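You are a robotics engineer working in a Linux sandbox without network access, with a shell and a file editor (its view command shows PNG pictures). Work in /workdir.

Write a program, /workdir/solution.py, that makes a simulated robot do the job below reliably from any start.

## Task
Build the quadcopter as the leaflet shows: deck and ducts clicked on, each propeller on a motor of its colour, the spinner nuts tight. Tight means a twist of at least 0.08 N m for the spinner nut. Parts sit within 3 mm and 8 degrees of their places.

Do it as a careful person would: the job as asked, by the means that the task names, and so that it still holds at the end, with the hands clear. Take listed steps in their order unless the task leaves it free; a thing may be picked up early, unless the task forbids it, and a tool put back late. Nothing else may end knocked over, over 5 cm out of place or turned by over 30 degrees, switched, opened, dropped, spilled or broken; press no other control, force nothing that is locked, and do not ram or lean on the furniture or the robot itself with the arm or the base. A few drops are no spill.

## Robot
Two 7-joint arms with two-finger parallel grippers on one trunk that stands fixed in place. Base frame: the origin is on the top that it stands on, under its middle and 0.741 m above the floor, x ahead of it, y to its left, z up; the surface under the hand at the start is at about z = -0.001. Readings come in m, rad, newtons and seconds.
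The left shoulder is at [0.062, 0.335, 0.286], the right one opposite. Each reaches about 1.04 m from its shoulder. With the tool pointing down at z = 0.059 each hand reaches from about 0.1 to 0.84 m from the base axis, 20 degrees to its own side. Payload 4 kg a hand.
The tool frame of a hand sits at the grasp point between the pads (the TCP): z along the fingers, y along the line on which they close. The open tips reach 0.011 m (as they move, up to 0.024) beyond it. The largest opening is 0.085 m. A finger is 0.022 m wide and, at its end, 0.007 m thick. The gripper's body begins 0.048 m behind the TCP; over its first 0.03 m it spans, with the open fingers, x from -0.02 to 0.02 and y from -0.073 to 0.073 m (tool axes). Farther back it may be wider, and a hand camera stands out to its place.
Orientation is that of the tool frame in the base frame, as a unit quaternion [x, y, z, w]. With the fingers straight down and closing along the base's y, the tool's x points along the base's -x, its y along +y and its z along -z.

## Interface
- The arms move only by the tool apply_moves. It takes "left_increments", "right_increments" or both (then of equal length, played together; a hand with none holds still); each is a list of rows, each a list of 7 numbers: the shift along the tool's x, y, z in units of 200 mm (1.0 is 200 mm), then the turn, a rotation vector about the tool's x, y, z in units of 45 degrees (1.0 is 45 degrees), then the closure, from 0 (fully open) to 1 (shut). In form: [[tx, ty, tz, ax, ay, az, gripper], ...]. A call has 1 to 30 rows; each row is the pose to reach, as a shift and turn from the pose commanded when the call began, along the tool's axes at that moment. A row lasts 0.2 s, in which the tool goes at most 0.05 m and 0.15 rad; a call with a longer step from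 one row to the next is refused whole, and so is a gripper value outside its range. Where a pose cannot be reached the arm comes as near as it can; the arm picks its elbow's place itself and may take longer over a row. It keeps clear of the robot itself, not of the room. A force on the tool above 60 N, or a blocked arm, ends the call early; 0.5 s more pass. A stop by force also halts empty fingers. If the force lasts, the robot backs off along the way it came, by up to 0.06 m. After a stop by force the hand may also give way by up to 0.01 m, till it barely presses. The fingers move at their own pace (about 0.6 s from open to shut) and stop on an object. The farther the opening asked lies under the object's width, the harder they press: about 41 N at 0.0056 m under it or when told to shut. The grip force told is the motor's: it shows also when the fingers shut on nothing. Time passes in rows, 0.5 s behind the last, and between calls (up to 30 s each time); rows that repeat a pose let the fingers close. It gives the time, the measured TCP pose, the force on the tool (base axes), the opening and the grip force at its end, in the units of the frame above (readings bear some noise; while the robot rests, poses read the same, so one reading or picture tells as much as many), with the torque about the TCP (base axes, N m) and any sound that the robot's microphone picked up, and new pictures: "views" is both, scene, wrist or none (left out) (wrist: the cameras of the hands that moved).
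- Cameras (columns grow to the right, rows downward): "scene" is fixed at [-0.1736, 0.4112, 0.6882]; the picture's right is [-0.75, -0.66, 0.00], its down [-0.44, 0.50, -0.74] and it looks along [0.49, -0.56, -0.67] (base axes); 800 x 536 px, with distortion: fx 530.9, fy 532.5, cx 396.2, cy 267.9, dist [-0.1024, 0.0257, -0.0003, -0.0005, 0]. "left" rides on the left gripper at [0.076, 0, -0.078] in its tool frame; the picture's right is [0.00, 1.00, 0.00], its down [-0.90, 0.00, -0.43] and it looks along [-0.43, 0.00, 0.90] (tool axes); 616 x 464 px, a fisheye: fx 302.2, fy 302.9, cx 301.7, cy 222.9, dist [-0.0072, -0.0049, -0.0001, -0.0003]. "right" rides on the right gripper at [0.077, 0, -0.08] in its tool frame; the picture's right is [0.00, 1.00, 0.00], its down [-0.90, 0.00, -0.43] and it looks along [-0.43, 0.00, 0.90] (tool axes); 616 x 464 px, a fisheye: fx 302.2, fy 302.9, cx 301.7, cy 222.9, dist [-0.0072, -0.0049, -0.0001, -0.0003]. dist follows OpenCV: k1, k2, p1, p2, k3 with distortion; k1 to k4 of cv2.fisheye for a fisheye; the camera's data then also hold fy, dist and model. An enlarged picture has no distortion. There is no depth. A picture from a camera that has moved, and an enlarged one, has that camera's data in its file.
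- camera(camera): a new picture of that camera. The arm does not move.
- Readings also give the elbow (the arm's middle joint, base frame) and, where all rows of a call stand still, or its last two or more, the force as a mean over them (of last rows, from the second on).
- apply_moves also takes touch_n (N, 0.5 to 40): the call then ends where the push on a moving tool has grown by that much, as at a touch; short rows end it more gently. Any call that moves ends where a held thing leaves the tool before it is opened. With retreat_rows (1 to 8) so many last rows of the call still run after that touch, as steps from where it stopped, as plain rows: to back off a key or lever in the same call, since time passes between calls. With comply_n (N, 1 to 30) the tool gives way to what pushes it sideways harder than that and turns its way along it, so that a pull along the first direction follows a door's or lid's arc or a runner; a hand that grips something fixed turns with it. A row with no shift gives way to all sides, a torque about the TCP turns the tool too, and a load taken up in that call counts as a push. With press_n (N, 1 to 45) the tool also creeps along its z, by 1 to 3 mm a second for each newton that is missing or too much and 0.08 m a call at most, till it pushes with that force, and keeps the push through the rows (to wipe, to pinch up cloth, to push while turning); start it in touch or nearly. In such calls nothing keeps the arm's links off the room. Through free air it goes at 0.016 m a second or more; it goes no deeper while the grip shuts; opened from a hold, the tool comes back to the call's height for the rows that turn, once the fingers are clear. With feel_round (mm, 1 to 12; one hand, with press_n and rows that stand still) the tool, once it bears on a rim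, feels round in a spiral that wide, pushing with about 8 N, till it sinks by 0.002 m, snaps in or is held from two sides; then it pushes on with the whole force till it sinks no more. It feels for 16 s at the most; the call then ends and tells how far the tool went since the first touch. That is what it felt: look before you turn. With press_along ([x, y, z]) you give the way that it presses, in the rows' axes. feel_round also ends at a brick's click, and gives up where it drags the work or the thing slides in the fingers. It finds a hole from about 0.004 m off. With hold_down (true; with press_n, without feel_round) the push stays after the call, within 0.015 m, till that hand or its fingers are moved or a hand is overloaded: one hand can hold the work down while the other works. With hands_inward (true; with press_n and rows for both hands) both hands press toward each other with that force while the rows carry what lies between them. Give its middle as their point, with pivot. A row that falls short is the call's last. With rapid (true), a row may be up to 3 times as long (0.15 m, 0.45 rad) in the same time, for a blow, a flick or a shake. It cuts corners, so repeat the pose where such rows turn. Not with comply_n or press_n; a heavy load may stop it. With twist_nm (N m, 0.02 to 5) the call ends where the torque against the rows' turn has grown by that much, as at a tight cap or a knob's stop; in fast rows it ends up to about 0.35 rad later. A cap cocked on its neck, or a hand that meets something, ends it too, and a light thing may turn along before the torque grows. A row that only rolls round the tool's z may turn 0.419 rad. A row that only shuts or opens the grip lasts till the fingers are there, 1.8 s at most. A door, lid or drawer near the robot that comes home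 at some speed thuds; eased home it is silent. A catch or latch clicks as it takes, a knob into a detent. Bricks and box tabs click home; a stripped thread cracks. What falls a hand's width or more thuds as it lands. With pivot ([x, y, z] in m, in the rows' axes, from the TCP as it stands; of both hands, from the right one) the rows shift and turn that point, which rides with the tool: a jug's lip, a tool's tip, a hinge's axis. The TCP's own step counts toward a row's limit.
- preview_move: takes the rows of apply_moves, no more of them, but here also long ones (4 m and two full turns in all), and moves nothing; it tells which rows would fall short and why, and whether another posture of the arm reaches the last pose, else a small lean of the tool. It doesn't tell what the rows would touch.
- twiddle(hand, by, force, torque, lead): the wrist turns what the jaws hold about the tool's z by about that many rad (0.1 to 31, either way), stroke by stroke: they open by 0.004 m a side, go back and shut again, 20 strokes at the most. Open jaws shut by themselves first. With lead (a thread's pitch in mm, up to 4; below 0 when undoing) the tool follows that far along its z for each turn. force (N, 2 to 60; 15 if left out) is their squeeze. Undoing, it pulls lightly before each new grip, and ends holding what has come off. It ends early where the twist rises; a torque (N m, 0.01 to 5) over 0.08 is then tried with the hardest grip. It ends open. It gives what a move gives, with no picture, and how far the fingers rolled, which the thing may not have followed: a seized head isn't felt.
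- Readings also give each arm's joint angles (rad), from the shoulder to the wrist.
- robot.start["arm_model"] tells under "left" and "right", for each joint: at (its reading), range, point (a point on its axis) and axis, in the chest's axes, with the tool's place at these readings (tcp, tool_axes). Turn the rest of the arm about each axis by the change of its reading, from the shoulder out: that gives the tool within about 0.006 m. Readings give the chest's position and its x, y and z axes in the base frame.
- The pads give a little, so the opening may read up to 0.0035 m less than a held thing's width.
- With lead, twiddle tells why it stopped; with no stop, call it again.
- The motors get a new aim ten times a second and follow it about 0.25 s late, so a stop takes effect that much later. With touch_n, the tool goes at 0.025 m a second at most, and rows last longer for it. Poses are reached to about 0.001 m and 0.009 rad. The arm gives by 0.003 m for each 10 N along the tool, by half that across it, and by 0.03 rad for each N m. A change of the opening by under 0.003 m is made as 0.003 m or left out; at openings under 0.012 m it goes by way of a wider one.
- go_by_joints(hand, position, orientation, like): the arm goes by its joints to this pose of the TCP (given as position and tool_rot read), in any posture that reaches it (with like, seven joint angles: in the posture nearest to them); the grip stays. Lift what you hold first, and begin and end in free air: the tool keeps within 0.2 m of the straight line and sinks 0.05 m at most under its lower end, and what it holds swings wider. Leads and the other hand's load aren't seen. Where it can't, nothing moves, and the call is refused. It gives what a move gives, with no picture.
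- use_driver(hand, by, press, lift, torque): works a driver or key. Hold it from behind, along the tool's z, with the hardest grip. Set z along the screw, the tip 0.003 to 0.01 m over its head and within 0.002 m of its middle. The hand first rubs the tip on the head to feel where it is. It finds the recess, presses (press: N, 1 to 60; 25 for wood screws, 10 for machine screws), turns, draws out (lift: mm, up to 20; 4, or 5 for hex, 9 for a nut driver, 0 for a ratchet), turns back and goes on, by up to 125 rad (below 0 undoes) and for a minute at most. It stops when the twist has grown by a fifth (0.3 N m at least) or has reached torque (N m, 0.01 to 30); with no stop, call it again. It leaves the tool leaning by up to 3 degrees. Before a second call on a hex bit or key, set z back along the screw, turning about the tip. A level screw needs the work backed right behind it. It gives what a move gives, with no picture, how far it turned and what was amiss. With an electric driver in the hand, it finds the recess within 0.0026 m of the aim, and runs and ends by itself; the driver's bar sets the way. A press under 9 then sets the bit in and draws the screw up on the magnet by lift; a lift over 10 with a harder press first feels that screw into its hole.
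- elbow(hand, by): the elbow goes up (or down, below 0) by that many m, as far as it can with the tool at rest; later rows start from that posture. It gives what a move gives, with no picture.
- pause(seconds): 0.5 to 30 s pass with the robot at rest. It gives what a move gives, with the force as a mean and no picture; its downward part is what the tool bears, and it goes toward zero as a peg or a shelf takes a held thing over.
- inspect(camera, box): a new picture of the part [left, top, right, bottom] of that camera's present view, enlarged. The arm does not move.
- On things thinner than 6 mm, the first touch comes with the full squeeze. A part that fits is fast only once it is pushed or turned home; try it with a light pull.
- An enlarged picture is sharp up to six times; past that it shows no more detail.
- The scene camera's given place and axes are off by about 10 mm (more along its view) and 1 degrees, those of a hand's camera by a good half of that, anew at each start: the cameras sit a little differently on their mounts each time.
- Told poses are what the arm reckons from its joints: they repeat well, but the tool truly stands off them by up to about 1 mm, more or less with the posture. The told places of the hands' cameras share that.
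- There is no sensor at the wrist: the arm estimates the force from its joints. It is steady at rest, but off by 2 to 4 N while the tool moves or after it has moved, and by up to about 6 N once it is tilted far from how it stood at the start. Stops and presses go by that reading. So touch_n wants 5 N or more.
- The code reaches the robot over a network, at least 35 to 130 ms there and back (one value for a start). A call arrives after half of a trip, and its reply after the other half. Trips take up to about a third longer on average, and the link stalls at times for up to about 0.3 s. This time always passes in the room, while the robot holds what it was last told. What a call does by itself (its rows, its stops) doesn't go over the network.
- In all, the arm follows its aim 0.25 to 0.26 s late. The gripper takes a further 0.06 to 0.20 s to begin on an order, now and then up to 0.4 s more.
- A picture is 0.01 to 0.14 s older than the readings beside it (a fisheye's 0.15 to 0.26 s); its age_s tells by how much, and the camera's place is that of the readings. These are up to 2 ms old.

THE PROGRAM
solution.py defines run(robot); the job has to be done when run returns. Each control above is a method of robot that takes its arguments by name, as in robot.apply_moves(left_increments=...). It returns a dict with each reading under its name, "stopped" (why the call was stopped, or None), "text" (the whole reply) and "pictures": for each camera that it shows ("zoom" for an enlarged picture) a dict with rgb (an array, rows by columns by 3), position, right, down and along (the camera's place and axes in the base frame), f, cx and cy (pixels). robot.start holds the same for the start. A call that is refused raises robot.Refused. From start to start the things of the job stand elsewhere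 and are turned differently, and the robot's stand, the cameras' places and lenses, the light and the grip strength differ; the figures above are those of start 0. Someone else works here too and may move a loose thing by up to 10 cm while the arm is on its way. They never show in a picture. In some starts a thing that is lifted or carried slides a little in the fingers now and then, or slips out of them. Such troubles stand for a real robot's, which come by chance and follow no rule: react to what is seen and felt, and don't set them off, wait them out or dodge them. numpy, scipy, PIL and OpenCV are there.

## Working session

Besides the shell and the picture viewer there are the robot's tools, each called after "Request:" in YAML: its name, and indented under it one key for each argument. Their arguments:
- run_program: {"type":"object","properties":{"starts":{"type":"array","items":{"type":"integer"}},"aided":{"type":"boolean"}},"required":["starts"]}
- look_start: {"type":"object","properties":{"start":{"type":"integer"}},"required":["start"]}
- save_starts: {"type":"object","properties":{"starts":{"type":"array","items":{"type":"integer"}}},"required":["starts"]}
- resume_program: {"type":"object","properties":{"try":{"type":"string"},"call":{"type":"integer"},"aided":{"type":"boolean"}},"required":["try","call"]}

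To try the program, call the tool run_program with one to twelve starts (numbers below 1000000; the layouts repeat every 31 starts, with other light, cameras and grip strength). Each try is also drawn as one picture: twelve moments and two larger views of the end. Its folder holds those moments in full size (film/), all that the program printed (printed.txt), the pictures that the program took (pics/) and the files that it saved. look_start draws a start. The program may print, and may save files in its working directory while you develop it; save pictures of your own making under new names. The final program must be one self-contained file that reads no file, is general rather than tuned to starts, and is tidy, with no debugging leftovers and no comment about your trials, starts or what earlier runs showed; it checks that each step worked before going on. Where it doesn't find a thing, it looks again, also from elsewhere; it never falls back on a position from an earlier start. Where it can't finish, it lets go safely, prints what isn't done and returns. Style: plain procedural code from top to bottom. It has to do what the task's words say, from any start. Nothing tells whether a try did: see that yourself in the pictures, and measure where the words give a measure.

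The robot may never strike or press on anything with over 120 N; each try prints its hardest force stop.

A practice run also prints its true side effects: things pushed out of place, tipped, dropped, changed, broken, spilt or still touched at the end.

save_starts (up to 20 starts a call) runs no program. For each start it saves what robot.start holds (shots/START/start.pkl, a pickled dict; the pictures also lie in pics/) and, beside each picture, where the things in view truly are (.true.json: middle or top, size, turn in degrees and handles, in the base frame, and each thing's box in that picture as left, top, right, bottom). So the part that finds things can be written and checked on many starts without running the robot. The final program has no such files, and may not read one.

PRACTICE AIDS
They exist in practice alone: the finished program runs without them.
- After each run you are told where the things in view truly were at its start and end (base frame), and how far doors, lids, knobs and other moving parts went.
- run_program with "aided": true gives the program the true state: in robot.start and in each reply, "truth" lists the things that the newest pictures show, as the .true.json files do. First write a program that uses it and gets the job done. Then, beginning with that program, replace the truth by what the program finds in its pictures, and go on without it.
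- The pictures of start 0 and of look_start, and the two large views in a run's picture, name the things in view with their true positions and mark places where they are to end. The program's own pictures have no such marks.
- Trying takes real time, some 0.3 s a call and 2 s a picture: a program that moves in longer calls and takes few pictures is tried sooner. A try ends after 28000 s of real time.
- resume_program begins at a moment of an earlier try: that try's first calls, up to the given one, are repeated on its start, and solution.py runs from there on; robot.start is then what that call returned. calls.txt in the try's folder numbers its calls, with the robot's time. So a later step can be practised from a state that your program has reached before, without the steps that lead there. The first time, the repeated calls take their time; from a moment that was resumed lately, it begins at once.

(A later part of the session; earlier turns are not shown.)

```bash
cd /workdir && wc -l src/*.py && ls
```

```text
    77 src/a_head.py
   136 src/b_shapes.py
   231 src/c_parts.py
   184 src/d_vision.py
   442 src/e_arms.py
   234 src/f_measure.py
   364 src/g_survey.py
   212 src/h_plan.py
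   204 src/i_work.py
   203 src/j_main.py
  2287 total
ba.py
brief.py
build.py
dev
dev0.py
drops.py
dry.py
dryall.sh
ed.py
geo.py
geo_frame.py
geo_parts.py
getview.py
lg.sh
lib0.py
montage.py
off.py
pics
rt.py
runs
shots
solution.py
src
src_bak5
src_bak6
src_bak7
src_bak8
start0
stats.py
sv.py
tmp
why.py
worlds.txt
```

```bash
cd /workdir && cat lg.sh drops.py build.py dev/t9.py; ls runs 2>/dev/null | tail -30
```

```text
#!/bin/bash
# usage: lg.sh [run-dir-pattern]
d=$(ls -d /workdir/runs/*$1 | tail -1); echo $d
sed '/^Traceback/,/^$/{/^[A-Z]/!d}' $d/log.txt | grep -v "[<>] travel.*\(True\|call\)\|> plan_\|adopt\|go_by\|let_go\|> sight_load\|building_sites\|^ *\[\|plan_seating\|plan_shift <\|^THING\|> mount\|> relocate\|put_away\|> keep_to\|keep_to_frame True\|[<>] check_seat\|< look_\|< sweep\|< find_lost\|> make_fast\|> tighten" | sed 's/apply_moves //; s/M \[[^]]*\] //; s/; the commanded pose.*//; s/the force on the tool changed by as much as was asked/touch/; s/  */ /g'
import sys,glob,re
for d in sorted(glob.glob('/workdir/runs/'+sys.argv[1])):
    out=[]
    for l in open(d+'/log.txt'):
        s=l.strip()
        if s.startswith('STAGED'): m=re.findall(r'[-\d.]+',s); out.append('\n   DROP %s z%.0f @%.0f,%.0f:'%(s.split()[2],float(m[2]),float(m[0])-float(m[5]),float(m[1])-float(m[6])))
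        elif s.startswith('> mount'): cur=s.split()[2][1:5]
        elif s.startswith('> relocate'): cur=s.split()[2][1:5]
        elif s.startswith('< mount'): out.append(cur.upper() if 'True' in s else cur+'!')
        elif s.startswith('< relocate'): out.append('r:'+cur+('' if 'True' in s else '!'))
        elif s.startswith('GIVEN UP'): out.append('GIVENUP:'+s.split()[2])
        elif 'askew' in s and 'True}' in s: out.append('askew+' if '} True' in s else 'a-')
    t=' '.join(out); t=re.sub(r'((?:\S+ ){1,3}?)\1{2,}',lambda m:'(%s)x%d '%(m.group(1).strip(),len(m.group(0))//len(m.group(1))),t+' ')
    print(d[-11:],t)
import sys,glob
s=''.join(open(f).read() for f in sorted(glob.glob('/workdir/src/*.py')))
for d in sys.argv[1:]: s+='\n\n'+open(f'/workdir/dev/{d}.py').read()
open('/workdir/solution.py','w').write(s)
compile(s,'solution.py','exec');print(len(s.splitlines()),'lines')
_rng = np.random.default_rng(int(1e4 * abs(_time.time())) % 2 ** 31)
_staged = []
_find_route = find_route
_travel9 = travel
def travel(hand, pose, *onward):
    """Practice only: opens the fingers once on the way with each kind of part, to rehearse the recovery."""
    arm = world["arms"][hand]
    import sys
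    if arm["load"] and arm["load"][0]["kind"] not in ("frame", "orange", "green") and _staged.count(arm["load"][0]["kind"]) < 1 + (arm["load"][0]["kind"] == "nut") and sys._getframe(1).f_code.co_name == "insert":
        ready = free_posture(hand, [*onward, pose])
        goal = None if ready is None else posture(hand, pose, ready)
        route = None if goal is None else find_route(hand, goal)
        if route is not None:
            _staged.append(arm["load"][0]["kind"]); arm["parked"] = False
            share = _rng.uniform(0.75, 0.97) if arm["load"][0]["kind"] == "nut" else _rng.uniform(0.25, 0.9)
            for joints in route[1:-1]: swing(hand, joints)
            swing(hand, route[-2] + share * (goal - route[-2]))
            closure = arm["closure"]
            set_opening(hand, arm["width"] + 14)
            _p('STAGED DROP', arm["load"][0]["kind"], _ps(tool_pose(hand) @ arm["load"][1]), 'frame', _ps(things_of("frame")[0]["pose"]))
            set_opening(hand, 85.5 * (1 - closure))
            return False
    return _travel9(hand, pose, *onward)

def build(steps):
    survey()
    world["site"] = things_of("frame")[0]["pose"]
    for t in things_of("nut", "loose"):
        if np.linalg.norm((middle_of(t) - shoulder_of("right"))[:2]) < 90:
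            for k in range(3):
                if t["moves"] == 0:
                    _p('==== ADVANCE', ['nut'])
                    relocate(t, plan_handier(t, can_stand_up))
    del steps[5][1:], steps[4][2:]
    for jobs in steps:
        for _ in range(7 + 3 * len(jobs)):
            if jobs and not (jobs[0][0] == "battery" and steps[1]):
                advance(jobs)
        for name, _ in jobs:
            _p('GIVEN UP', name)
            for t in things_of(name, "lost"):
                _snap("right" if world["arms"]["left"]["parked"] else "left", "lost_" + name, middle_of(t), 90)
                world["things"][:] = [u for u in world["things"] if u is not t]
031_start36
031_start38
031_start43
031_start46
031_start47
031_start48
031_start49
031_start50
031_start51
031_start68
031_start73
031_start95
032_start31
032_start32
032_start34
032_start35
032_start36
032_start39
032_start40
032_start44
032_start46
032_start50
033_start32
033_start34
033_start35
033_start36
033_start39
033_start41
033_start46
033_start50
```

```bash
cd /workdir && cat src/a_head.py src/j_main.py
```

```text
"""Builds the quadcopter of the leaflet with two arms.

Every part has a small solid model. A part is found by its colour, measured by fitting the model's
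edges to enlarged pictures, measured again in the hand, set on the frame and checked there.
Lengths are in mm and angles in rad; a pose is a 4 x 4 matrix.
"""
import itertools

import cv2
import numpy as np
from scipy import ndimage
from scipy.optimize import least_squares
from scipy.spatial.distance import cdist
from scipy.spatial.transform import Rotation

PI = np.pi
DEG = PI / 180
X, Y, Z = np.eye(3)
HANDS = ("left", "right")


# ---------------------------------------------------------------- poses

def unit(v):
    return v / (np.linalg.norm(v, axis=-1, keepdims=True) + 1e-12)


def shift(x=0.0, y=0.0, z=0.0):
    pose = np.eye(4)
    pose[:3, 3] = x, y, z
    return pose


def turn(rotvec):
    pose = np.eye(4)
    pose[:3, :3] = cv2.Rodrigues(np.asarray(rotvec, float))[0]
    return pose


def inverse(pose):
    back = np.eye(4)
    back[:3, :3] = pose[:3, :3].T
    back[:3, 3] = -pose[:3, :3].T @ pose[:3, 3]
    return back


def apply(pose, points):
    return np.asarray(points, float) @ pose[:3, :3].T + pose[:3, 3]


def rotvec_of(pose):
    return Rotation.from_matrix(pose[:3, :3]).as_rotvec()


def yaw_of(pose):
    return np.arctan2(pose[1, 0], pose[0, 0])


def wrap(angle, period=2 * PI):
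    return (angle + period / 2) % period - period / 2


def angle_between(a, b):
    return np.arccos(np.clip(unit(a) @ unit(b), -1, 1))


def gap(a, b):
    """The distance and the angle between two poses."""
    return np.linalg.norm(a[:3, 3] - b[:3, 3]), np.linalg.norm(rotvec_of(inverse(a) @ b))


def nudged(pose, motion):
    """The pose shifted by motion[:3] and turned about its origin by motion[3:], in base axes."""
    moved = turn(motion[3:]) @ pose
    moved[:3, 3] = pose[:3, 3] + motion[:3]
    return moved



# ---------------------------------------------------------------- building

def put_away(hand):
    """Frees a hand: what it holds goes back on the table, and what has slipped out is noted as lost."""
    arm = world["arms"][hand]
    for _ in range(2):
        if arm["load"] and holding(hand):
            thing, held = arm["load"]
            glide(hand, shift(0, 0, 25) @ tool_pose(hand), step=6)
            rest = min(KINDS[thing["kind"]]["rests"], key=lambda rest: angle_between(rest[2, :3], thing["source"][2, :3]) + rest[2, 3] / 99)
            way = {"hand": hand, "tool": inverse(held), "width": arm["width"], "slack": 0.0, "cost": 0.0}
            plan = None if thing["kind"] == "frame" else plan_shift(thing, rest, bool, [way])
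            set_down(hand, plan["target"] if plan else thing["source"])
    if arm["load"] and holding(hand):
        glide(hand, shift(0, 0, arm["table"] - middle_of(arm["load"][0])[2]) @ tool_pose(hand), step=4, touch_n=6)
    if arm["load"]:
        let_go(hand, "lost", back=45 * holding(hand))


def relocate(thing, plan):
    """Takes a part to another place on the table."""
    if plan is None:
        return False
    done = take_hold(thing, plan) and lift(plan["hand"]) and set_down(plan["hand"], plan["target"])
    put_away(plan["hand"])
    thing["moves"] += done
    return done


def clear_away(thing):
    return relocate(thing, plan_handier(thing, can_stand_up))


def settle_frame(away=0):
    """Sees to it that the frame stands where all its seats can be worked on; False while that is not yet so."""
    frame = things_of("frame")[0]
    world["site"] = frame["pose"]
    sites = building_sites(away)
    if sites[0] is frame["pose"]:
        return True
    ways = ways_to_pick(frame, frame["pose"], False)[:6]
    for site in sites[:40]:
        blockers = in_the_way("frame", site)
        plans = plan_setting(frame, ways, [site])
        if ways and (blockers or plans):
            world["site"] = site
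            clear_away(blockers[0]) if blockers else relocate(frame, plans[0])
            return False
    return True


def distance_over(thing, place):
    """A part's distance from a pose with which it is lined up; None if it is not."""
    distance, angle = gap(thing["pose"], place)
    if KINDS[thing["kind"]]["symmetry"] > 4:
        angle = angle_between(thing["pose"][:3, 2], Z)
    return distance if np.linalg.norm((thing["pose"] - place)[:2, 3]) < 2.5 and angle < 6 * DEG else None


def check_seat(hand, thing, seat):
    """Measures a part that has been let go on the frame: its distance from its seat, or None if it is not over it."""
    frame, model = things_of("frame")[0], KINDS[thing["kind"]]["model"]
    if not keep_to_frame(hand):
        return None
    thing["pose"] = place = frame["pose"] @ seat
    spread = (0.3, 0.3, 2, 0.3, 0.3, 5) if thing["kind"] == "nut" else (1, 1, 1 if KINDS[thing["kind"]]["press"] else 0.1, 2, 2, 5)
    starts = [shift(0, 0, z) @ place for z in np.arange(0, 2 * KINDS[thing["kind"]]["proud"] + 0.1, 3)]
    found = best_fit(model, starts, [portrait(hand, model, place, 8)], spread, others=neighbours(thing, place[:3, 3]),
                     reaches=(2, 1.5, 0.9, 0.55, 0.35))
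    if agrees(found):
        thing["pose"] = found["pose"]
    elif not sight(hand, thing, 10):
        thing["state"] = "lost"
        return None
    return distance_over(thing, place)


def make_fast(hand, thing, seat):
    """Lets go of a part in its seat, presses it home or screws it down where that is asked, and checks it."""
    name, frame = thing["kind"], things_of("frame")[0]
    fast = tighten(hand) if name == "nut" else world["snapped"] or not KINDS[name]["press"]
    grasp = inverse(frame["pose"]) @ tool_pose(hand)
    let_go(hand, "loose")
    for _ in range(4):
        distance = check_seat(hand, thing, seat)
        if distance is None or fast and distance < 2.2:
            return distance is not None
        if name == "nut":
            fast = arrive(hand, frame["pose"] @ grasp, 3) and tighten(hand)
            grasp = inverse(frame["pose"]) @ tool_pose(hand)
            glide(hand, shift(0, 0, 45) @ tool_pose(hand), step=6)
        elif KINDS[name]["press"]:
            hand, fast = press_home(name, seat), world["snapped"] or KINDS[name]["press"][2] is not CLICK
            if hand is None:
                break
    return False


def seat_under(thing, seat):
    """The seat, turned as the part is, if the part already lies in it and only has to be made fast; else None."""
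    facts, frame = KINDS[thing["kind"]], things_of("frame")[0]
    for k in range(facts["symmetry"]):
        target = seat @ turn(Z * 2 * PI * k / facts["symmetry"])
        distance = distance_over(thing, frame["pose"] @ target)
        if distance is not None and distance < 2 * facts["proud"] + 2:
            return target
    return None


def mount(thing, plan):
    """Picks a part up, sets it into its seat and makes it fast."""
    hand, frame = plan["hand"], things_of("frame")[0]
    if not take_hold(thing, plan):
        return False
    seat, world["snapped"] = seat_under(thing, plan["target"]), thing["snapped"]
    for _ in range(3 if seat is None and lift(hand) else 0):
        if holding(hand) and insert(hand, shift(0, 0, KINDS[thing["kind"]]["proud"]) @ plan["target"]):
            seat = plan["target"]
            break
        if holding(hand):
            look_round(frame)
    if seat is not None and make_fast(hand, thing, seat):
        thing.update(state="seated", on_frame=seat, pose=frame["pose"] @ seat)
    thing["snapped"] = world["snapped"]
    put_away(hand)
    return thing["state"] == "seated"


def make_room(parts):
    """Clears the way to parts that no hand or camera can get at: first the leaflet beside them, then their neighbours."""
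    depths = [middle_of(thing) @ world["room"]["axes"][:, 0] for thing in parts]
    if world["slot"] is None and max(depths, default=0) > world["room"]["back"] - LEAFLET - 20 and slide_leaflet():
        return True
    world["taken"] += [(place_of(thing), 130) for thing in parts]
    near = [(distance_to(model_of(other["kind"]), other["pose"], place_of(thing)[None])[0] + 70 * (other["kind"] == "frame"), other)
            for thing in parts for other in things_of(None, "loose") if other is not thing and other["moves"] < 4]
    return any(distance < 125 and (not settle_frame(220) if other["kind"] == "frame" else clear_away(other))
               for distance, other in sorted(near, key=lambda entry: entry[0]))


def advance(jobs):
    """Does the next thing that brings one of a step's jobs on; a job that is done leaves the list."""
    if things_of(None, "lost"):
        find_lost()
    frame = things_of("frame")[0]
    if frame["state"] == "lost" or not settle_frame():
        return
    jobs.sort(key=lambda job: (1, 0, 2)[min(2, len(in_the_way(job[0], frame["pose"] @ job[1])))])
    name, seat = jobs[0]
    jobs.append(jobs.pop(0))
    blockers = in_the_way(name, frame["pose"] @ seat)
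    parts = [thing for thing in blockers if thing["kind"] == name][:1] or things_of(name, "loose")
    for thing in blockers:
        if not any(thing is part for part in parts):
            plan = plan_handier(thing, can_stand_up)
            if plan or any(thing is other for other in in_the_way(name, frame["pose"] @ seat, 3)):
                relocate(thing, plan) if plan else make_room([thing])
                return
    plans = [(thing, plan_seating(thing, seat)) for thing in parts]
    plans = sorted((entry for entry in plans if entry[1]), key=lambda entry: entry[1]["cost"])
    if plans:
        if mount(*plans[0]):
            jobs.pop()
            world["taken"].clear()
        return
    for thing in sorted(parts, key=lambda thing: len(thing["failures"]) - can_stand_up(thing)):
        plan = plan_handier(thing, lambda moved: plan_seating(moved, seat))
        if plan:
            if relocate(thing, plan):
                jobs.insert(0, jobs.pop())
            elif len(thing["failures"]) % 3 == 2 and thing["state"] == "loose":
                make_room([thing])
            return
    if not make_room(parts + [thing for thing in things_of(name, "lost") if thing["pose"] is not None and has_fallen(name, place_of(thing))]):
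        for thing in parts:
            thing["state"] = "lost"


def build(steps):
    """Works through the leaflet's steps; what is done is struck from them."""
    survey()
    for jobs in steps if any(arm["calibrated"] for arm in world["arms"].values()) else ():
        for _ in range(8 + 7 * len(jobs)):
            if jobs:
                advance(jobs)
        if jobs:
            break


def run(robot):
    set_up(robot)
    steps = [list(step) for step in STEPS]
    try:
        build(steps)
    except robot.Refused as refusal:
        print(f"The robot refused a call: {refusal}")
    for hand in sorted(HANDS, key=lambda hand: world["arms"][hand]["parked"]):
        put_away(hand)
        park(hand)
    missing = [KINDS[name]["title"] for jobs in steps for name, _ in jobs]
    print("Not fitted: " + ", ".join(missing) + "." if missing else "The quadcopter is built.")
```

```bash
cd /workdir && cat src/h_plan.py src/i_work.py
```

```text
# ---------------------------------------------------------------- choosing a grasp

def tips_on(grip, approach, floors):
    """Where the finger tips go, in the part's axes, so that the pads cover most of the faces; and how much they cover.

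    A floor is a direction and the level along it that both corners of the tips have to stay above.
    """
    across, upward, edge = np.cross(grip["axis"], grip["up"]), grip["up"], np.cross(grip["axis"], approach)
    ticks, shares = np.arange(-16, 16.1, 0.4), np.linspace(-0.8, 0.8, 5)
    tips = (grip["centre"] + ticks[:, None, None] * across + ticks[:, None] * upward).reshape(-1, 3)
    for up, level in floors:
        tips = tips[tips @ up - 11 * abs(edge @ up) >= level - 0.05]
    if not len(tips):
        return None, 0.0
    spots = grip["centre"] + (shares[:, None, None] * grip["span"][0] * across + shares[:, None] * grip["span"][1] * upward).reshape(-1, 3)
    depth, aside = (tips[:, None] - spots) @ approach, np.abs((tips[:, None] - spots) @ edge)
    cover = np.clip(np.minimum(depth, 11 - aside) / 2 + 0.25, 0, 1).mean(1)
    best = np.argmax(cover - 0.01 * np.abs((tips - grip["centre"]) @ edge) + 0.002 * np.minimum(depth.min(1), 3))
    return tips[best], cover[best]


def holds(thing, source, target, seating):
    """The ways to hold a part that is to go from one pose to another, as the tool's poses in the part's axes."""
    name, room, shyness = thing["kind"], world["room"], 1 + min(len(thing["failures"]), 4)
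    facts, found = KINDS[name], []
    walls = (room["axes"][:, 1], room["right"] + shyness), (-room["axes"][:, 0], shyness - room["back"])
    depths = [world["table"] + 1.2] + [middle_of(thing)[2] - 2] * has_fallen(name, middle_of(thing))
    for grip, angle, lowest in itertools.product(facts["grips"], range(-180, 180, 10), depths):
        approach = turn(grip["axis"] * angle * DEG)[:3, :3] @ -grip["up"]
        leans = [angle_between(approach, -pose[2, :3]) / DEG for pose in (source, target)]
        even = abs(source[2, :3] @ grip["axis"]) < 0.6 and abs(target[2, :3] @ grip["axis"]) < 0.2
        if not even or leans[0] > 72 or leans[1] > (facts["slant"] if seating else 70) + 2:
            continue
        if grip["slack"] and (seating or min(source[2, 2], target[2, 2]) < 0.99):
            continue
        if approach[2] > 0.01 if grip["ledge"] else grip["floor"] is None and (seating or approach[2] < 0):
            continue
        floors = [(way @ source[:3, :3], level - way @ source[:3, 3] + abs(way @ source[:3, :3] @ grip["axis"]) * (grip["width"] / 2 + 11))
                  for way, level in ((Z, lowest), *walls)]
        if not seating:
            floors.append((target[2, :3], world["table"] + (1.2 if leans[1] < 5 else -4.5) - target[2, 3]))
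        if seating or grip["ledge"]:
            floors.append((Z, grip["floor"]))
        if name == "frame" and things_of("battery", "seated"):
            floors.append((Z, 7 + leans[0]))
        tips, cover = tips_on(grip, approach, floors)
        for side in (-1, 1) if cover > 0.3 else ():
            tool = shift(*tips - tip_reach(grip["width"]) * approach)
            tool[:3, :3] = np.array([np.cross(side * grip["axis"], approach), side * grip["axis"], approach]).T
            under = sum(max(0.0, -pose[2, :3] @ tool[:3, 0] - 0.55) for pose in (source, target))
            cost = sum(leans) / 20 + 6 * (1 - cover) + 10 * under + 0.12 * (grip["width"] - facts["grips"][0]["width"])
            centres, radii = balls_on_tool([source @ tool, target @ tool], grip["width"])
            if (centres[..., 2] - radii)[:, radii > 8].min() > world["table"] + 1:
                found.append({"tool": tool, "width": grip["width"], "slack": grip["slack"], "cost": cost + 3 * grip["slack"] ** 0.3})
    return sorted(found, key=lambda hold: hold["cost"])


def stations(grasp):
    """The poses that a hand passes at a grasp: just short of it, drawn back from it, and lifted."""
    return [shift(0, 0, 2) @ grasp, grasp @ shift(0, 0, -45), shift(0, 0, 22) @ grasp]


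def strain(hand, thing, pose, hold, opening):
    """How awkward it is to have the open hand round a part at a pose, and to come there; None if it cannot be done."""
    poses = stations(pose @ hold["tool"])
    joints = clear_posture(hand, poses, opening, ignore=[thing])
    if joints is None or hand_room(hand, [poses[0] @ shift(0, 0, -back) for back in range(3, 40, 3)], opening, ignore=[thing]).min() < 0:
        return None
    return np.abs(joints) @ [0, 0, 2, 0, 0.5, 0, 0.3] + 1.5 * max(0.0, abs(joints[3] - 1.6) - 0.6) + 5 * max(0.0, 0.4 - abs(joints[5]))


def ways_to_pick(thing, target, seating):
    """Every hand and hold with which a part can be picked up so as to end turned like the target, the best first."""
    source = at_rest(thing["kind"], thing["pose"], world["table"])
    source, ways = thing["pose"] if source is None else source, []
    for hold, hand in itertools.product(holds(thing, source, target, seating), HANDS):
        for play in (16, 8) if world["arms"][hand]["calibrated"] and not (hold["slack"] and len(ways) > 9) else ():
            opening = min(85, hold["width"] + hold["slack"] + play)
            cost = strain(hand, thing, source, hold, opening)
            if cost is not None:
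                failures = sum(tried == hand and gap(tool, hold["tool"])[1] < 0.1 for tried, tool in thing["failures"])
                cost += hold["cost"] + 0.5 * world["arms"][hand]["parked"] + 4 / play + failures
                ways.append({**hold, "hand": hand, "opening": opening, "cost": cost})
                break
    return sorted(ways, key=lambda way: way["cost"])


def plan_seating(thing, seat):
    """The best way to take a part straight to its seat on the frame, or None."""
    frame, count, plans = things_of("frame")[0], KINDS[thing["kind"]]["symmetry"], []
    for way in ways_to_pick(thing, frame["pose"] @ seat, True):
        if plans and way["cost"] > min(plan["cost"] for plan in plans):
            break
        for k in range(count):
            target = seat @ turn(Z * 2 * PI * k / count)
            cost = strain(way["hand"], thing, frame["pose"] @ target, way, way["width"] + 8)
            if cost is not None:
                outward = (target @ way["tool"])[:2, 0] @ seat[:2, 3] / 100
                plans.append({**way, "target": target, "cost": way["cost"] + cost + 0.7 + outward})
    return min(plans, key=lambda plan: plan["cost"], default=None)


def fixed_distance(points):
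    """The distance to everything that stays where it is."""
    return np.min([room_distance(points)] + [distance_to(model, pose, points) for model, pose in world["fixtures"]], axis=0)


def reaches_of(points):
    return np.array([np.linalg.norm((points - shoulder_of(hand))[:, :2], axis=1) for hand in HANDS])


def ease_of(points):
    """For each hand, how far the points lie within the ring where it works with ease."""
    idle = np.array([[not world["arms"][hand]["calibrated"]] for hand in HANDS])
    return np.minimum(reaches_of(points) - 278, 700 - reaches_of(points)) - 1000 * idle


def motors_at(pose):
    return apply(pose, [(x, y, 0) for x, y, _ in MOTORS])


def in_the_way(name, pose, finger_room=24):
    """The loose parts that lie where such a part is to go; a nut also needs room for the fingers."""
    found = []
    for thing in things_of(None, "loose"):
        points = apply(thing["pose"], KINDS[thing["kind"]]["model"]["edges"][::3, :3]) * [1, 1, 0] + (pose[2, 3] + 10) * Z
        room = np.linalg.norm((points - pose[:3, 3])[:, :2], axis=1).min() - KINDS[name]["radius"]
        if name == "frame" and room < 60:
            room = distance_to(model_of(name), pose, points + 2 * Z).min() - 8
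        if thing["kind"] != "frame" and room < (finger_room if thing["kind"] == "nut" and name in ("frame", "duct") else 3):
            found.append(thing)
    return found


def building_sites(away):
    """Poses of the frame in which a hand can work and turn over every seat; first those about so far from where it is."""
    here = things_of("frame")[0]["pose"]
    poses = [here] + [shift(x, y, world["table"]) @ turn(Z * (yaw_of(here) + k * PI / 8))
                      for x in range(220, 520, 20) for y in range(-700, 200, 20) for k in range(-4, 4)]
    seats = np.vstack([np.vstack([motors_at(pose), pose[:3, 3]]) for pose in poses])
    spare = np.min([ease_of(seats).max(0), reaches_of(seats).min(0) - 180, fixed_distance(seats + 8 * Z) - 44,
                    fixed_distance(seats + 138 * Z) - 112], axis=0).reshape(-1, 5).min(1)
    least = min(6, spare.max() - 10)
    if not away and spare[0] > least - (14 if things_of(None, "seated") else 6):
        return [here]
    poses = sorted((pose for pose, room in zip(poses, spare) if room > least), key=lambda pose: abs(gap(pose, here)[0] - away))[:400]
    return sorted(poses, key=lambda pose: len(in_the_way("frame", pose)) + abs(gap(pose, here)[0] - away) / 150 + gap(pose, here)[1])


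def free_spots(thing, hands):
    """Bare places on the table, in reach of the hands, with room for a part and the fingers; the handiest first."""
    spots = np.array([(x, y, world["table"]) for x in range(100, 660, 15) for y in range(-760, 420, 15)], float)
    room = np.minimum(fixed_distance(spots + 8 * Z), spots @ world["room"]["axes"][:, 0] - world["room"]["front"] - 60)
    for other in things_of(None, "loose", "lost"):
        if other is not thing and other["pose"] is not None:
            room = np.minimum(room, distance_to(KINDS[other["kind"]]["model"], other["pose"], spots + 10 * Z))
    for place, radius in [(motor, 68) for motor in motors_at(world["site"])] + world["taken"]:
        room = np.minimum(room, np.linalg.norm(spots - place, axis=1) - radius)
    room -= KINDS[thing["kind"]]["radius"]
    ease = ease_of(spots) - 5
    merit = np.minimum(room, 45) + 0.2 * np.clip(ease, -40, 100).sum(0) + 0.2 * np.minimum(fixed_distance(spots + 110 * Z), 130)
    chosen = []
    for k in np.argsort(0.04 * np.linalg.norm(spots - middle_of(thing), axis=1) - merit):
        reached = any(ease[HANDS.index(hand), k] > 0 for hand in hands)
        if room[k] > 10 and reached and all(np.linalg.norm(spots[k] - spot) > 55 for spot in chosen):
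            chosen.append(spots[k])
    return chosen[:16]


def plan_setting(thing, ways, targets):
    """The ways to set a part down on the table at any of the targets, the best first."""
    costs = [(way, target, strain(way["hand"], thing, shift(0, 0, 2.5) @ target, way, min(85, way["width"] + way["slack"] + 12)))
             for way in ways for target in targets]
    plans = [{**way, "target": target, "cost": way["cost"] + cost} for way, target, cost in costs if cost is not None]
    return sorted(plans, key=lambda plan: plan["cost"])


def plan_shift(thing, rest, suits, ways=None):
    """A way to set a part down at a bare place, lying as rest says, in a pose for which suits is true; or None."""
    ways = ways or ways_to_pick(thing, shift(0, 0, world["table"]) @ rest, False)
    for some in filter(None, (ways[:4], ways[4:14])):
        for spot in free_spots(thing, {way["hand"] for way in some}):
            targets = [shift(*spot) @ turn(Z * (yaw_of(thing["pose"] @ inverse(rest)) + k * PI / 6)) @ rest for k in range(12)]
            for plan in plan_setting(thing, some, [target for target in targets if max(gap(target, thing["pose"]) / np.array([20, 0.3])) > 1])[:4]:
                before, thing["pose"] = thing["pose"], plan["target"]
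                good, thing["pose"] = suits(thing), before
                if good:
                    return plan
    return None


def next_rests(thing):
    """The ways to set a part down that bring it nearer to upright; a flat one on its back is leant so that it falls over."""
    facts = KINDS[thing["kind"]]
    if thing["pose"][2, 2] > -0.6:
        return [HERE]
    if facts["height"] > 0.8 * facts["radius"]:
        return [rest for rest in facts["rests"] if abs(rest[2, 2]) < 0.1]
    return [shift(0, 0, z) @ lying(facts, turn(way * 61 * DEG)) for z in (12, 24) for way in (X, -X, Y, -Y)]


def can_stand_up(thing):
    return any(ways_to_pick(thing, shift(0, 0, world["table"]) @ rest, False) for rest in next_rests(thing))


def plan_handier(thing, suits):
    """A way to stand a part upright where suits is true, or else to lay it down where it can be stood up."""
    alike = [rest for rest in KINDS[thing["kind"]]["rests"] if rest[2, 2] < 0.9 and rest[2, :3] @ thing["pose"][2, :3] > 0.6]
    plans = (plan_shift(thing, rest, suits if rest is HERE else can_stand_up) for rest in next_rests(thing) + alike * (thing["moves"] < 6))
    return next(filter(None, plans), None)


# ---------------------------------------------------------------- handling

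def holding(hand):
    """Whether the fingers still stand on the part that they took."""
    arm = world["arms"][hand]
    return 86.5 - 85.5 * arm["closure"] < opening_of(hand) < arm["width"] + 2.2 and reading(hand, "grasp_force") > 8


def let_go(hand, state, play=10.0, back=45.0):
    """Opens the fingers and draws them back; state is what has become of the part."""
    arm = world["arms"][hand]
    thing, held = arm["load"]
    move_thing(thing, tool_pose(hand) @ held)
    thing["state"], arm["load"] = state, None
    if state == "lost" and thing["kind"] != "frame":
        world["falls"].append((thing["kind"], middle_of(thing)))
    set_opening(hand, min(85.5, arm["width"] + play))
    if back:
        glide(hand, tool_pose(hand) @ shift(0, 0, -back), step=6)


def take_hold(thing, plan):
    """Grips a part as planned; False if it has moved or the fingers do not get round it."""
    hand, hold, planned = plan["hand"], plan["tool"], thing["pose"]
    arm = world["arms"][hand]
    thing["failures"].append((hand, hold))
    if not park(other_hand(hand)):
        return False
    set_opening(hand, plan["opening"])
    if not travel(hand, planned @ hold @ shift(0, 0, -45), *stations(planned @ hold)):
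        return False
    for reach in (12, 3):
        if not still_there(hand, thing, reach):
            return False
        grasp = thing["pose"] @ hold
        if not (can_glide(hand, stations(grasp)[0], [thing]) and arrive(hand, grasp @ shift(0, 0, -22))):
            return False
    touched = glide(hand, grasp, step=2.0, touch_n=7)["stopped"]
    if not touched and gap(tool_pose(hand), grasp)[0] > 2:
        # The robot holds back from its own base; the hand can still go down the rest of the way.
        touched = glide(hand, shift(*(tool_pose(hand) - grasp)[:2, 3]) @ grasp, step=1.0, touch_n=7)["stopped"]
    if gap(tool_pose(hand), grasp)[0] > (2 if touched else 8):
        glide(hand, grasp @ shift(0, 0, -45), step=6)
        return False
    set_opening(hand, KINDS[thing["kind"]]["grips"][0]["width"] - 12)
    thing.update(state="held", source=thing["pose"])
    arm.update(load=(thing, shift(*(inverse(tool_pose(hand)) @ grasp)[:3, 3] * [1, 0, 1]) @ inverse(hold)), aslant=plan["slack"] > 0,
               width=plan["width"] + np.clip(opening_of(hand) + 1 - plan["width"], 0, plan["slack"]))
    if not holding(hand):
        let_go(hand, "loose", plan["opening"] - plan["width"])
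        return False
    return True


def lift(hand):
    """Takes the gripped part up; False if it did not come along."""
    thing, grasp = world["arms"][hand]["load"][0], world["arms"][hand]["aim"]
    glide(hand, shift(0, 0, 45 if can_glide(hand, shift(0, 0, 45) @ grasp, [thing]) else 22) @ grasp, step=4)
    if not holding(hand):
        let_go(hand, "lost", back=0)
        return False
    thing["failures"].clear()
    return True


def set_down(hand, target):
    """Sets the held part down on the table; False if it cannot get there or the place is taken."""
    arm = world["arms"][hand]
    thing, target = arm["load"][0], shift(0, 0, arm["table"] - world["table"]) @ target
    tool = target @ inverse(arm["load"][1])
    world["taken"].append((target[:3, 3], 30))
    if not travel(hand, shift(0, 0, 36) @ tool, *stations(tool)) or not holding(hand):
        return False
    if not arm["aslant"]:
        sight_load(hand)
    tool = target @ inverse(arm["load"][1])
    corners = apply(tool, [(x, 0, tip_reach(arm["width"])) for x in (-11, 11)])
    tool = shift(0, 0, max(0.3, arm["table"] + 0.7 - corners[:, 2].min())) @ tool
    if not can_glide(hand, shift(0, 0, 6) @ tool, [thing]):
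        return False
    glide(hand, shift(0, 0, 32) @ tool, step=6)
    if not glide(hand, shift(0, 0, 6) @ tool, step=4, touch_n=8)["stopped"]:
        glide(hand, tool, step=1.2, touch_n=7)
    if gap(tool_pose(hand), tool)[0] > 5 or not holding(hand):
        glide(hand, shift(0, 0, 45) @ tool, step=6)
        return False
    world["taken"].pop()
    let_go(hand, "loose", 14)
    move_thing(thing, target)
    return still_there(hand, thing, 8)


def slide_leaflet():
    """Pushes the leaflet a little way from the wall with the shut fingers, to make room for a hand beside it."""
    hand, axes = "right", world["room"]["axes"]
    depth, side = (CELLS[world["room"]["leaflets"] == 0] @ axes)[:, :2].T
    edge = np.sort(side)[10]
    corner = shift(*axes @ [np.sort(depth[side < edge + 40])[5], edge, world["table"]]) @ turn(Z * yaw_of(axes))
    for tilt, yaw in itertools.product((60, 40), (0, -20, 20)):
        start, end = (corner @ shift(70, aside, 136) @ pointing(yaw * DEG, tilt * DEG) @ shift(0, 0, -7) for aside in (-24, SLIDE - 13.5))
        poses = [start @ shift(0, 0, -40), start, end @ shift(0, 0, -40)]
        if clear_posture(hand, poses, 0) is not None and park(other_hand(hand)):
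            set_opening(hand, 0)
            if travel(hand, *poses, end) and arrive(hand, start, 4):
                glide(hand, end, step=2, touch_n=8)
                world["slot"] = edge + SLIDE - gap(tool_pose(hand), end)[0] - 2
                glide(hand, shift(*-8 * axes[:, 1]) @ tool_pose(hand))
                glide(hand, tool_pose(hand) @ shift(0, 0, -40), step=8)
                take_stock(hand)
                return True
    return False


def height_over(hand, seat):
    """How far the held part is above its seat."""
    return (inverse(things_of("frame")[0]["pose"] @ seat) @ tool_pose(hand) @ world["arms"][hand]["load"][1])[2, 3]


def sight_frame(hand, reach):
    frame = things_of("frame")[0]
    if frame["state"] != "lost" and not sight(hand, frame, reach):
        frame["state"] = "lost"
    return frame["state"] != "lost"


def keep_to_frame(hand):
    """Measures the frame; if it has been moved, finds it and takes the hand back to where it stood over it."""
    frame, opening = things_of("frame")[0], opening_of(hand)
    stand = inverse(frame["pose"]) @ tool_pose(hand)
    for _ in range(3):
        if gap(frame["pose"] @ stand, tool_pose(hand))[0] < 4 and sight_frame(hand, 8):
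            return True
        look_round(frame)
        if frame["state"] != "lost" and park(other_hand(hand)):
            set_opening(hand, opening)
            travel(hand, frame["pose"] @ stand)
    return False


def insert(hand, seat):
    """Brings the held part over its seat, lines it up by sight and lowers it; False if it does not go in."""
    arm, frame = world["arms"][hand], things_of("frame")[0]
    lead, hover = KINDS[arm["load"][0]["kind"]]["lead"], max(45, OVERHEAD - seat[2, 3])

    def aim(height):
        return frame["pose"] @ shift(0, 0, height) @ seat @ inverse(arm["load"][1])

    def line_up(reach):
        return (holding(hand) and sight_load(hand) and sight_frame(hand, reach)
                and can_glide(hand, aim(6)) and arrive(hand, aim(lead + 2 + reach / 3)))

    if frame["state"] == "lost" or not travel(hand, aim(hover), *stations(aim(0))):
        return False
    top, world["snapped"] = tool_pose(hand)[2, 3], False
    if line_up(10) and line_up(3):
        send(hand, [aim(height) for height in np.arange(lead + 2, -1.1, -1.0)], touch_n=12)
        for force in (12, 20, 0):
            if not (sight_frame(hand, 3) or world["snapped"]):
                break
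            sight_load(hand)
            if world["snapped"] or height_over(hand, seat) < 2.4:
                return True
            if force and holding(hand):
                send(hand, [arm["aim"]] * 2, press_n=force, feel_round=force / 6, press_along=(-arm["aim"][2, :3]).tolist())
    glide(hand, shift(0, 0, top - tool_pose(hand)[2, 3]) @ tool_pose(hand), step=4)
    return False


def press_home(name, seat):
    """Presses with the finger tips on a part that lies on its seat, harder and harder, till it snaps in.

    Returns the hand that stands over the seat afterwards, if any.
    """
    frame, (opening, level, forces) = things_of("frame")[0], KINDS[name]["press"]
    stands = [(hand, seat @ shift(0, 0, level + tip_reach(opening) + 6) @ pointing(k * PI / 2)) for hand in HANDS for k in range(4)]
    stands.sort(key=lambda entry: gap(frame["pose"] @ entry[1], tool_pose(entry[0]))[1] + 4 * world["arms"][entry[0]]["parked"])
    for hand, stand in stands:
        poses = [shift(0, 0, z) @ frame["pose"] @ stand for z in (40, 3)]
        if world["arms"][hand]["calibrated"] and clear_posture(hand, poses, opening) is not None and park(other_hand(hand)):
            set_opening(hand, opening)
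            if not (travel(hand, *poses) and keep_to_frame(hand) and arrive(hand, frame["pose"] @ stand)):
                return None
            glide(hand, frame["pose"] @ shift(0, 0, -8.5) @ stand, step=1.5, touch_n=7)
            for force in forces:
                if not world["snapped"]:
                    send(hand, [world["arms"][hand]["aim"]] * 6, press_n=force)
            for height in (6, 20, 45):
                glide(hand, frame["pose"] @ shift(0, 0, height) @ stand, step=8)
            return hand
    return None


def tighten(hand):
    """Screws the nut between the fingers down till the twist has risen to half as much again as is asked."""
    arm, reply = world["arms"][hand], {"stopped": None}
    for _ in range(5):
        if not reply["stopped"]:
            reply = note(world["robot"].twiddle(hand=hand, by=14, lead=1.0, torque=0.12))
    arm["closure"] = 1 - (arm["width"] + 10) / 85.5
    track_aim(hand)
    return "torque asked" in (reply["stopped"] or "")
```

```bash
cd /workdir && python3 drops.py '033*'
```

```text
033_start32 
   DROP camera z129 @-48,5: came! r:boar 
   DROP board z86 @58,66: boar! CAME r:boar (r:boar!)x3 r:boar r:boar! BOAR 
   DROP deck z86 @-39,-10: deck! r:deck! r:deck! r:deck r:deck! DECK 
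   DROP battery z97 @116,-171: batt! askew+ batt! BATT r:nut 
   DROP duct z87 @-13,22: duct! askew+ (DUCT)x3 r:duct DUCT oran! GREE ORAN 
   DROP nut z86 @62,-43: nut! r:nut r:nut 
   DROP nut z92 @52,-18: nut! askew+ r:nut r:nut NUT 
033_start34 r:fram 
   DROP camera z80 @55,-2: came! 
   DROP board z72 @-23,-18: boar! askew+ r:boar! BOAR CAME r:deck 
   DROP deck z86 @56,119: deck! DECK 
   DROP battery z83 @64,-66: batt! a- r:batt BATT 
   DROP duct z74 @-99,45: duct! (DUCT)x4 oran! gree! ORAN GREE r:nut 
   DROP nut z83 @81,15: nut! r:nut 
   DROP nut z83 @81,19: nut! r:nut NUT 
033_start35 r:came 
   DROP camera z90 @3,178: came! 
   DROP board z99 @5,0: boar! askew+ BOAR r:came CAME 
   DROP deck z89 @-42,-64: deck! askew+ r:nut r:duct r:fram r:nut r:deck! r:deck r:deck! DECK 
   DROP battery z87 @30,-127: batt! BATT 
   DROP duct z85 @-57,98: duct! askew+ DUCT duct! (DUCT)x3 ORAN GREE 
   DROP nut z80 @70,-41: nut! askew+ r:nut! r:nut 
   DROP nut z82 @103,-37: nut! r:nut r:nut NUT 
033_start36 (r:nut!)x3 r:fram r:came 
   DROP camera z100 @-64,130: came! a- a- 
   DROP board z99 @5,-3: boar! askew+ askew+ BOAR r:duct! (r:duct)x3 (a-)x8 GIVENUP:camera r:deck! 
   DROP deck z97 @-23,259: deck! DECK batt! 
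   DROP battery z88 @26,-30: batt! r:batt BATT 
   DROP duct z93 @95,118: duct! (DUCT)x3 r:nut r:nut DUCT ORAN GREE 
   DROP nut z87 @48,-52: nut! r:nut 
   DROP nut z88 @62,-42: nut! askew+ r:nut r:nut nut! NUT 
033_start39 came! 
   DROP board z78 @63,-69: boar! 
   DROP camera z86 @-98,-32: came! r:nut r:came came! r:boar r:boar! CAME GIVENUP:board 
   DROP deck z96 @-140,-31: deck! DECK 
   DROP battery z95 @-118,-119: batt! r:batt BATT 
   DROP duct z92 @78,124: duct! DUCT duct! (DUCT)x3 ORAN GREE 
   DROP nut z84 @48,-62: nut! askew+ r:nut! r:nut! a- r:nut! r:nut a- a- r:nut 
   DROP nut z88 @11,-18: nut! askew+ a- a- r:nut r:nut GIVENUP:nut 
033_start41 
   DROP camera z78 @-50,-11: came! 
   DROP board z103 @4,-0: boar! askew+ BOAR r:came CAME r:deck! r:deck 
   DROP deck z93 @70,227: deck! DECK 
   DROP battery z92 @50,86: batt! a- r:batt BATT 
   DROP duct z79 @-12,-92: duct! askew+ (DUCT)x4 ORAN GREE r:nut 
   DROP nut z77 @67,-42: nut! askew+ r:nut r:nut 
   DROP nut z79 @67,-9: nut! (r:nut)x3 NUT 
033_start46 
   DROP camera z74 @-26,-16: came! 
   DROP board z88 @-101,-230: boar! CAME BOAR 
   DROP deck z121 @9,-5: deck! askew+ DECK 
   DROP battery z85 @47,-60: batt! askew+ r:batt r:batt! r:duct GIVENUP:battery 
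   DROP duct z91 @-116,66: duct! (DUCT)x4 ORAN GREE r:nut 
   DROP nut z82 @29,-78: nut! askew+ r:nut r:nut 
   DROP nut z83 @12,-45: nut! r:nut r:nut NUT 
033_start50 
   DROP camera z87 @119,-40: came! 
   DROP board z77 @-64,-29: boar! CAME BOAR r:deck 
   DROP deck z92 @155,227: deck! DECK 
   DROP battery z87 @84,-26: batt! r:batt BATT 
   DROP duct z79 @74,102: duct! (DUCT)x4 ORAN GREE r:nut 
   DROP nut z84 @75,92: nut! r:nut r:nut 
   DROP nut z82 @70,87: nut! askew+ r:nut! a- a- r:nut! a- askew+ r:nut r:nut! r:nut GIVENUP:nut 
```

```bash
cd /workdir && bash lg.sh 033_start36 | grep -n "ADVANCE" | head -8; bash lg.sh 033_start36 | awk '/ADVANCE/{n++} n>=1 && n<=3' | cut -c1-230 | head -120
```

```text
142:==== ADVANCE ['nut']
150:==== ADVANCE ['nut']
157:==== ADVANCE ['nut']
162:==== ADVANCE ['camera', 'board'] call 134
178:==== ADVANCE ['camera', 'board'] call 154
194:==== ADVANCE ['camera', 'board'] call 176
208:==== ADVANCE ['board', 'camera'] call 192
255:==== ADVANCE ['camera', 'board'] call 260
==== ADVANCE ['nut']
 > take_hold <nut loose [ 63.88 -404.03 8.55] yaw -5.1 tilt 90.0> <plan right w16.3 o24.3 cost 9.21 hold [-15.14 -0. 22.58] yaw -180.0 tilt 150.0 target [235. 5. -0.17] yaw -62.9 tilt 0.0> [call 116 t 226.9]
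 fit 58 nut e0.83 c1.00 ok [ 63.62 -403.42 8.56] yaw -4.6 tilt 90.0 moved [-0.25 0.61 0.02]
 fit 59 nut e0.78 c1.00 ok [ 64.06 -403.61 8.55] yaw -4.7 tilt 90.0 moved [ 0.44 -0.2 0.01]
 #126 {'touch_n': 7} pos [ 91.7 -405.8 26.7] F [2.8, 0.3, 2.3] open 0.0244 0.0 ["right hand out of reach, approached as far as the arm can: row 10 (row 10: the arm would meet the robot's body; short by 0.004 m and 0.0 rad)"]
 #127 {'touch_n': 7} pos [ 91.9 -405.9 25.2] F [2.2, 1.4, 1.8] open 0.0244 0.0 []
 < take_hold False (20.4s)
< relocate False (20.4s)
==== ADVANCE ['nut']
 > take_hold <nut loose [ 64.09 -403.63 8.51] yaw -4.6 tilt 89.9> <plan right w16.3 o24.3 cost 9.68 hold [-15.14 -0. 22.58] yaw -180.0 tilt 150.0 target [235. 5. -0.17] yaw -68.0 tilt 0.0> [call 130 t 263.1]
 fit 60 nut e0.43 c0.50 NO [ 52.31 -401.25 8.52] yaw 7.7 tilt 90.0 moved [ 0.24 -1.08 -0.02]
 fit 61 nut e0.76 c1.00 ok [ 38.48 -401.35 8.55] yaw -3.7 tilt 90.0 moved [0.82 0.74 0.01]
 recognise right nut [ 74.75 -404.49 8.53] True 1.6s
 < take_hold False (5.0s)
< relocate False (5.0s)
==== ADVANCE ['nut']
< plan_shift None (0.1s)
< plan_shift None (1.3s)
< plan_shift None (0.3s)
< relocate False (0.0s)
```

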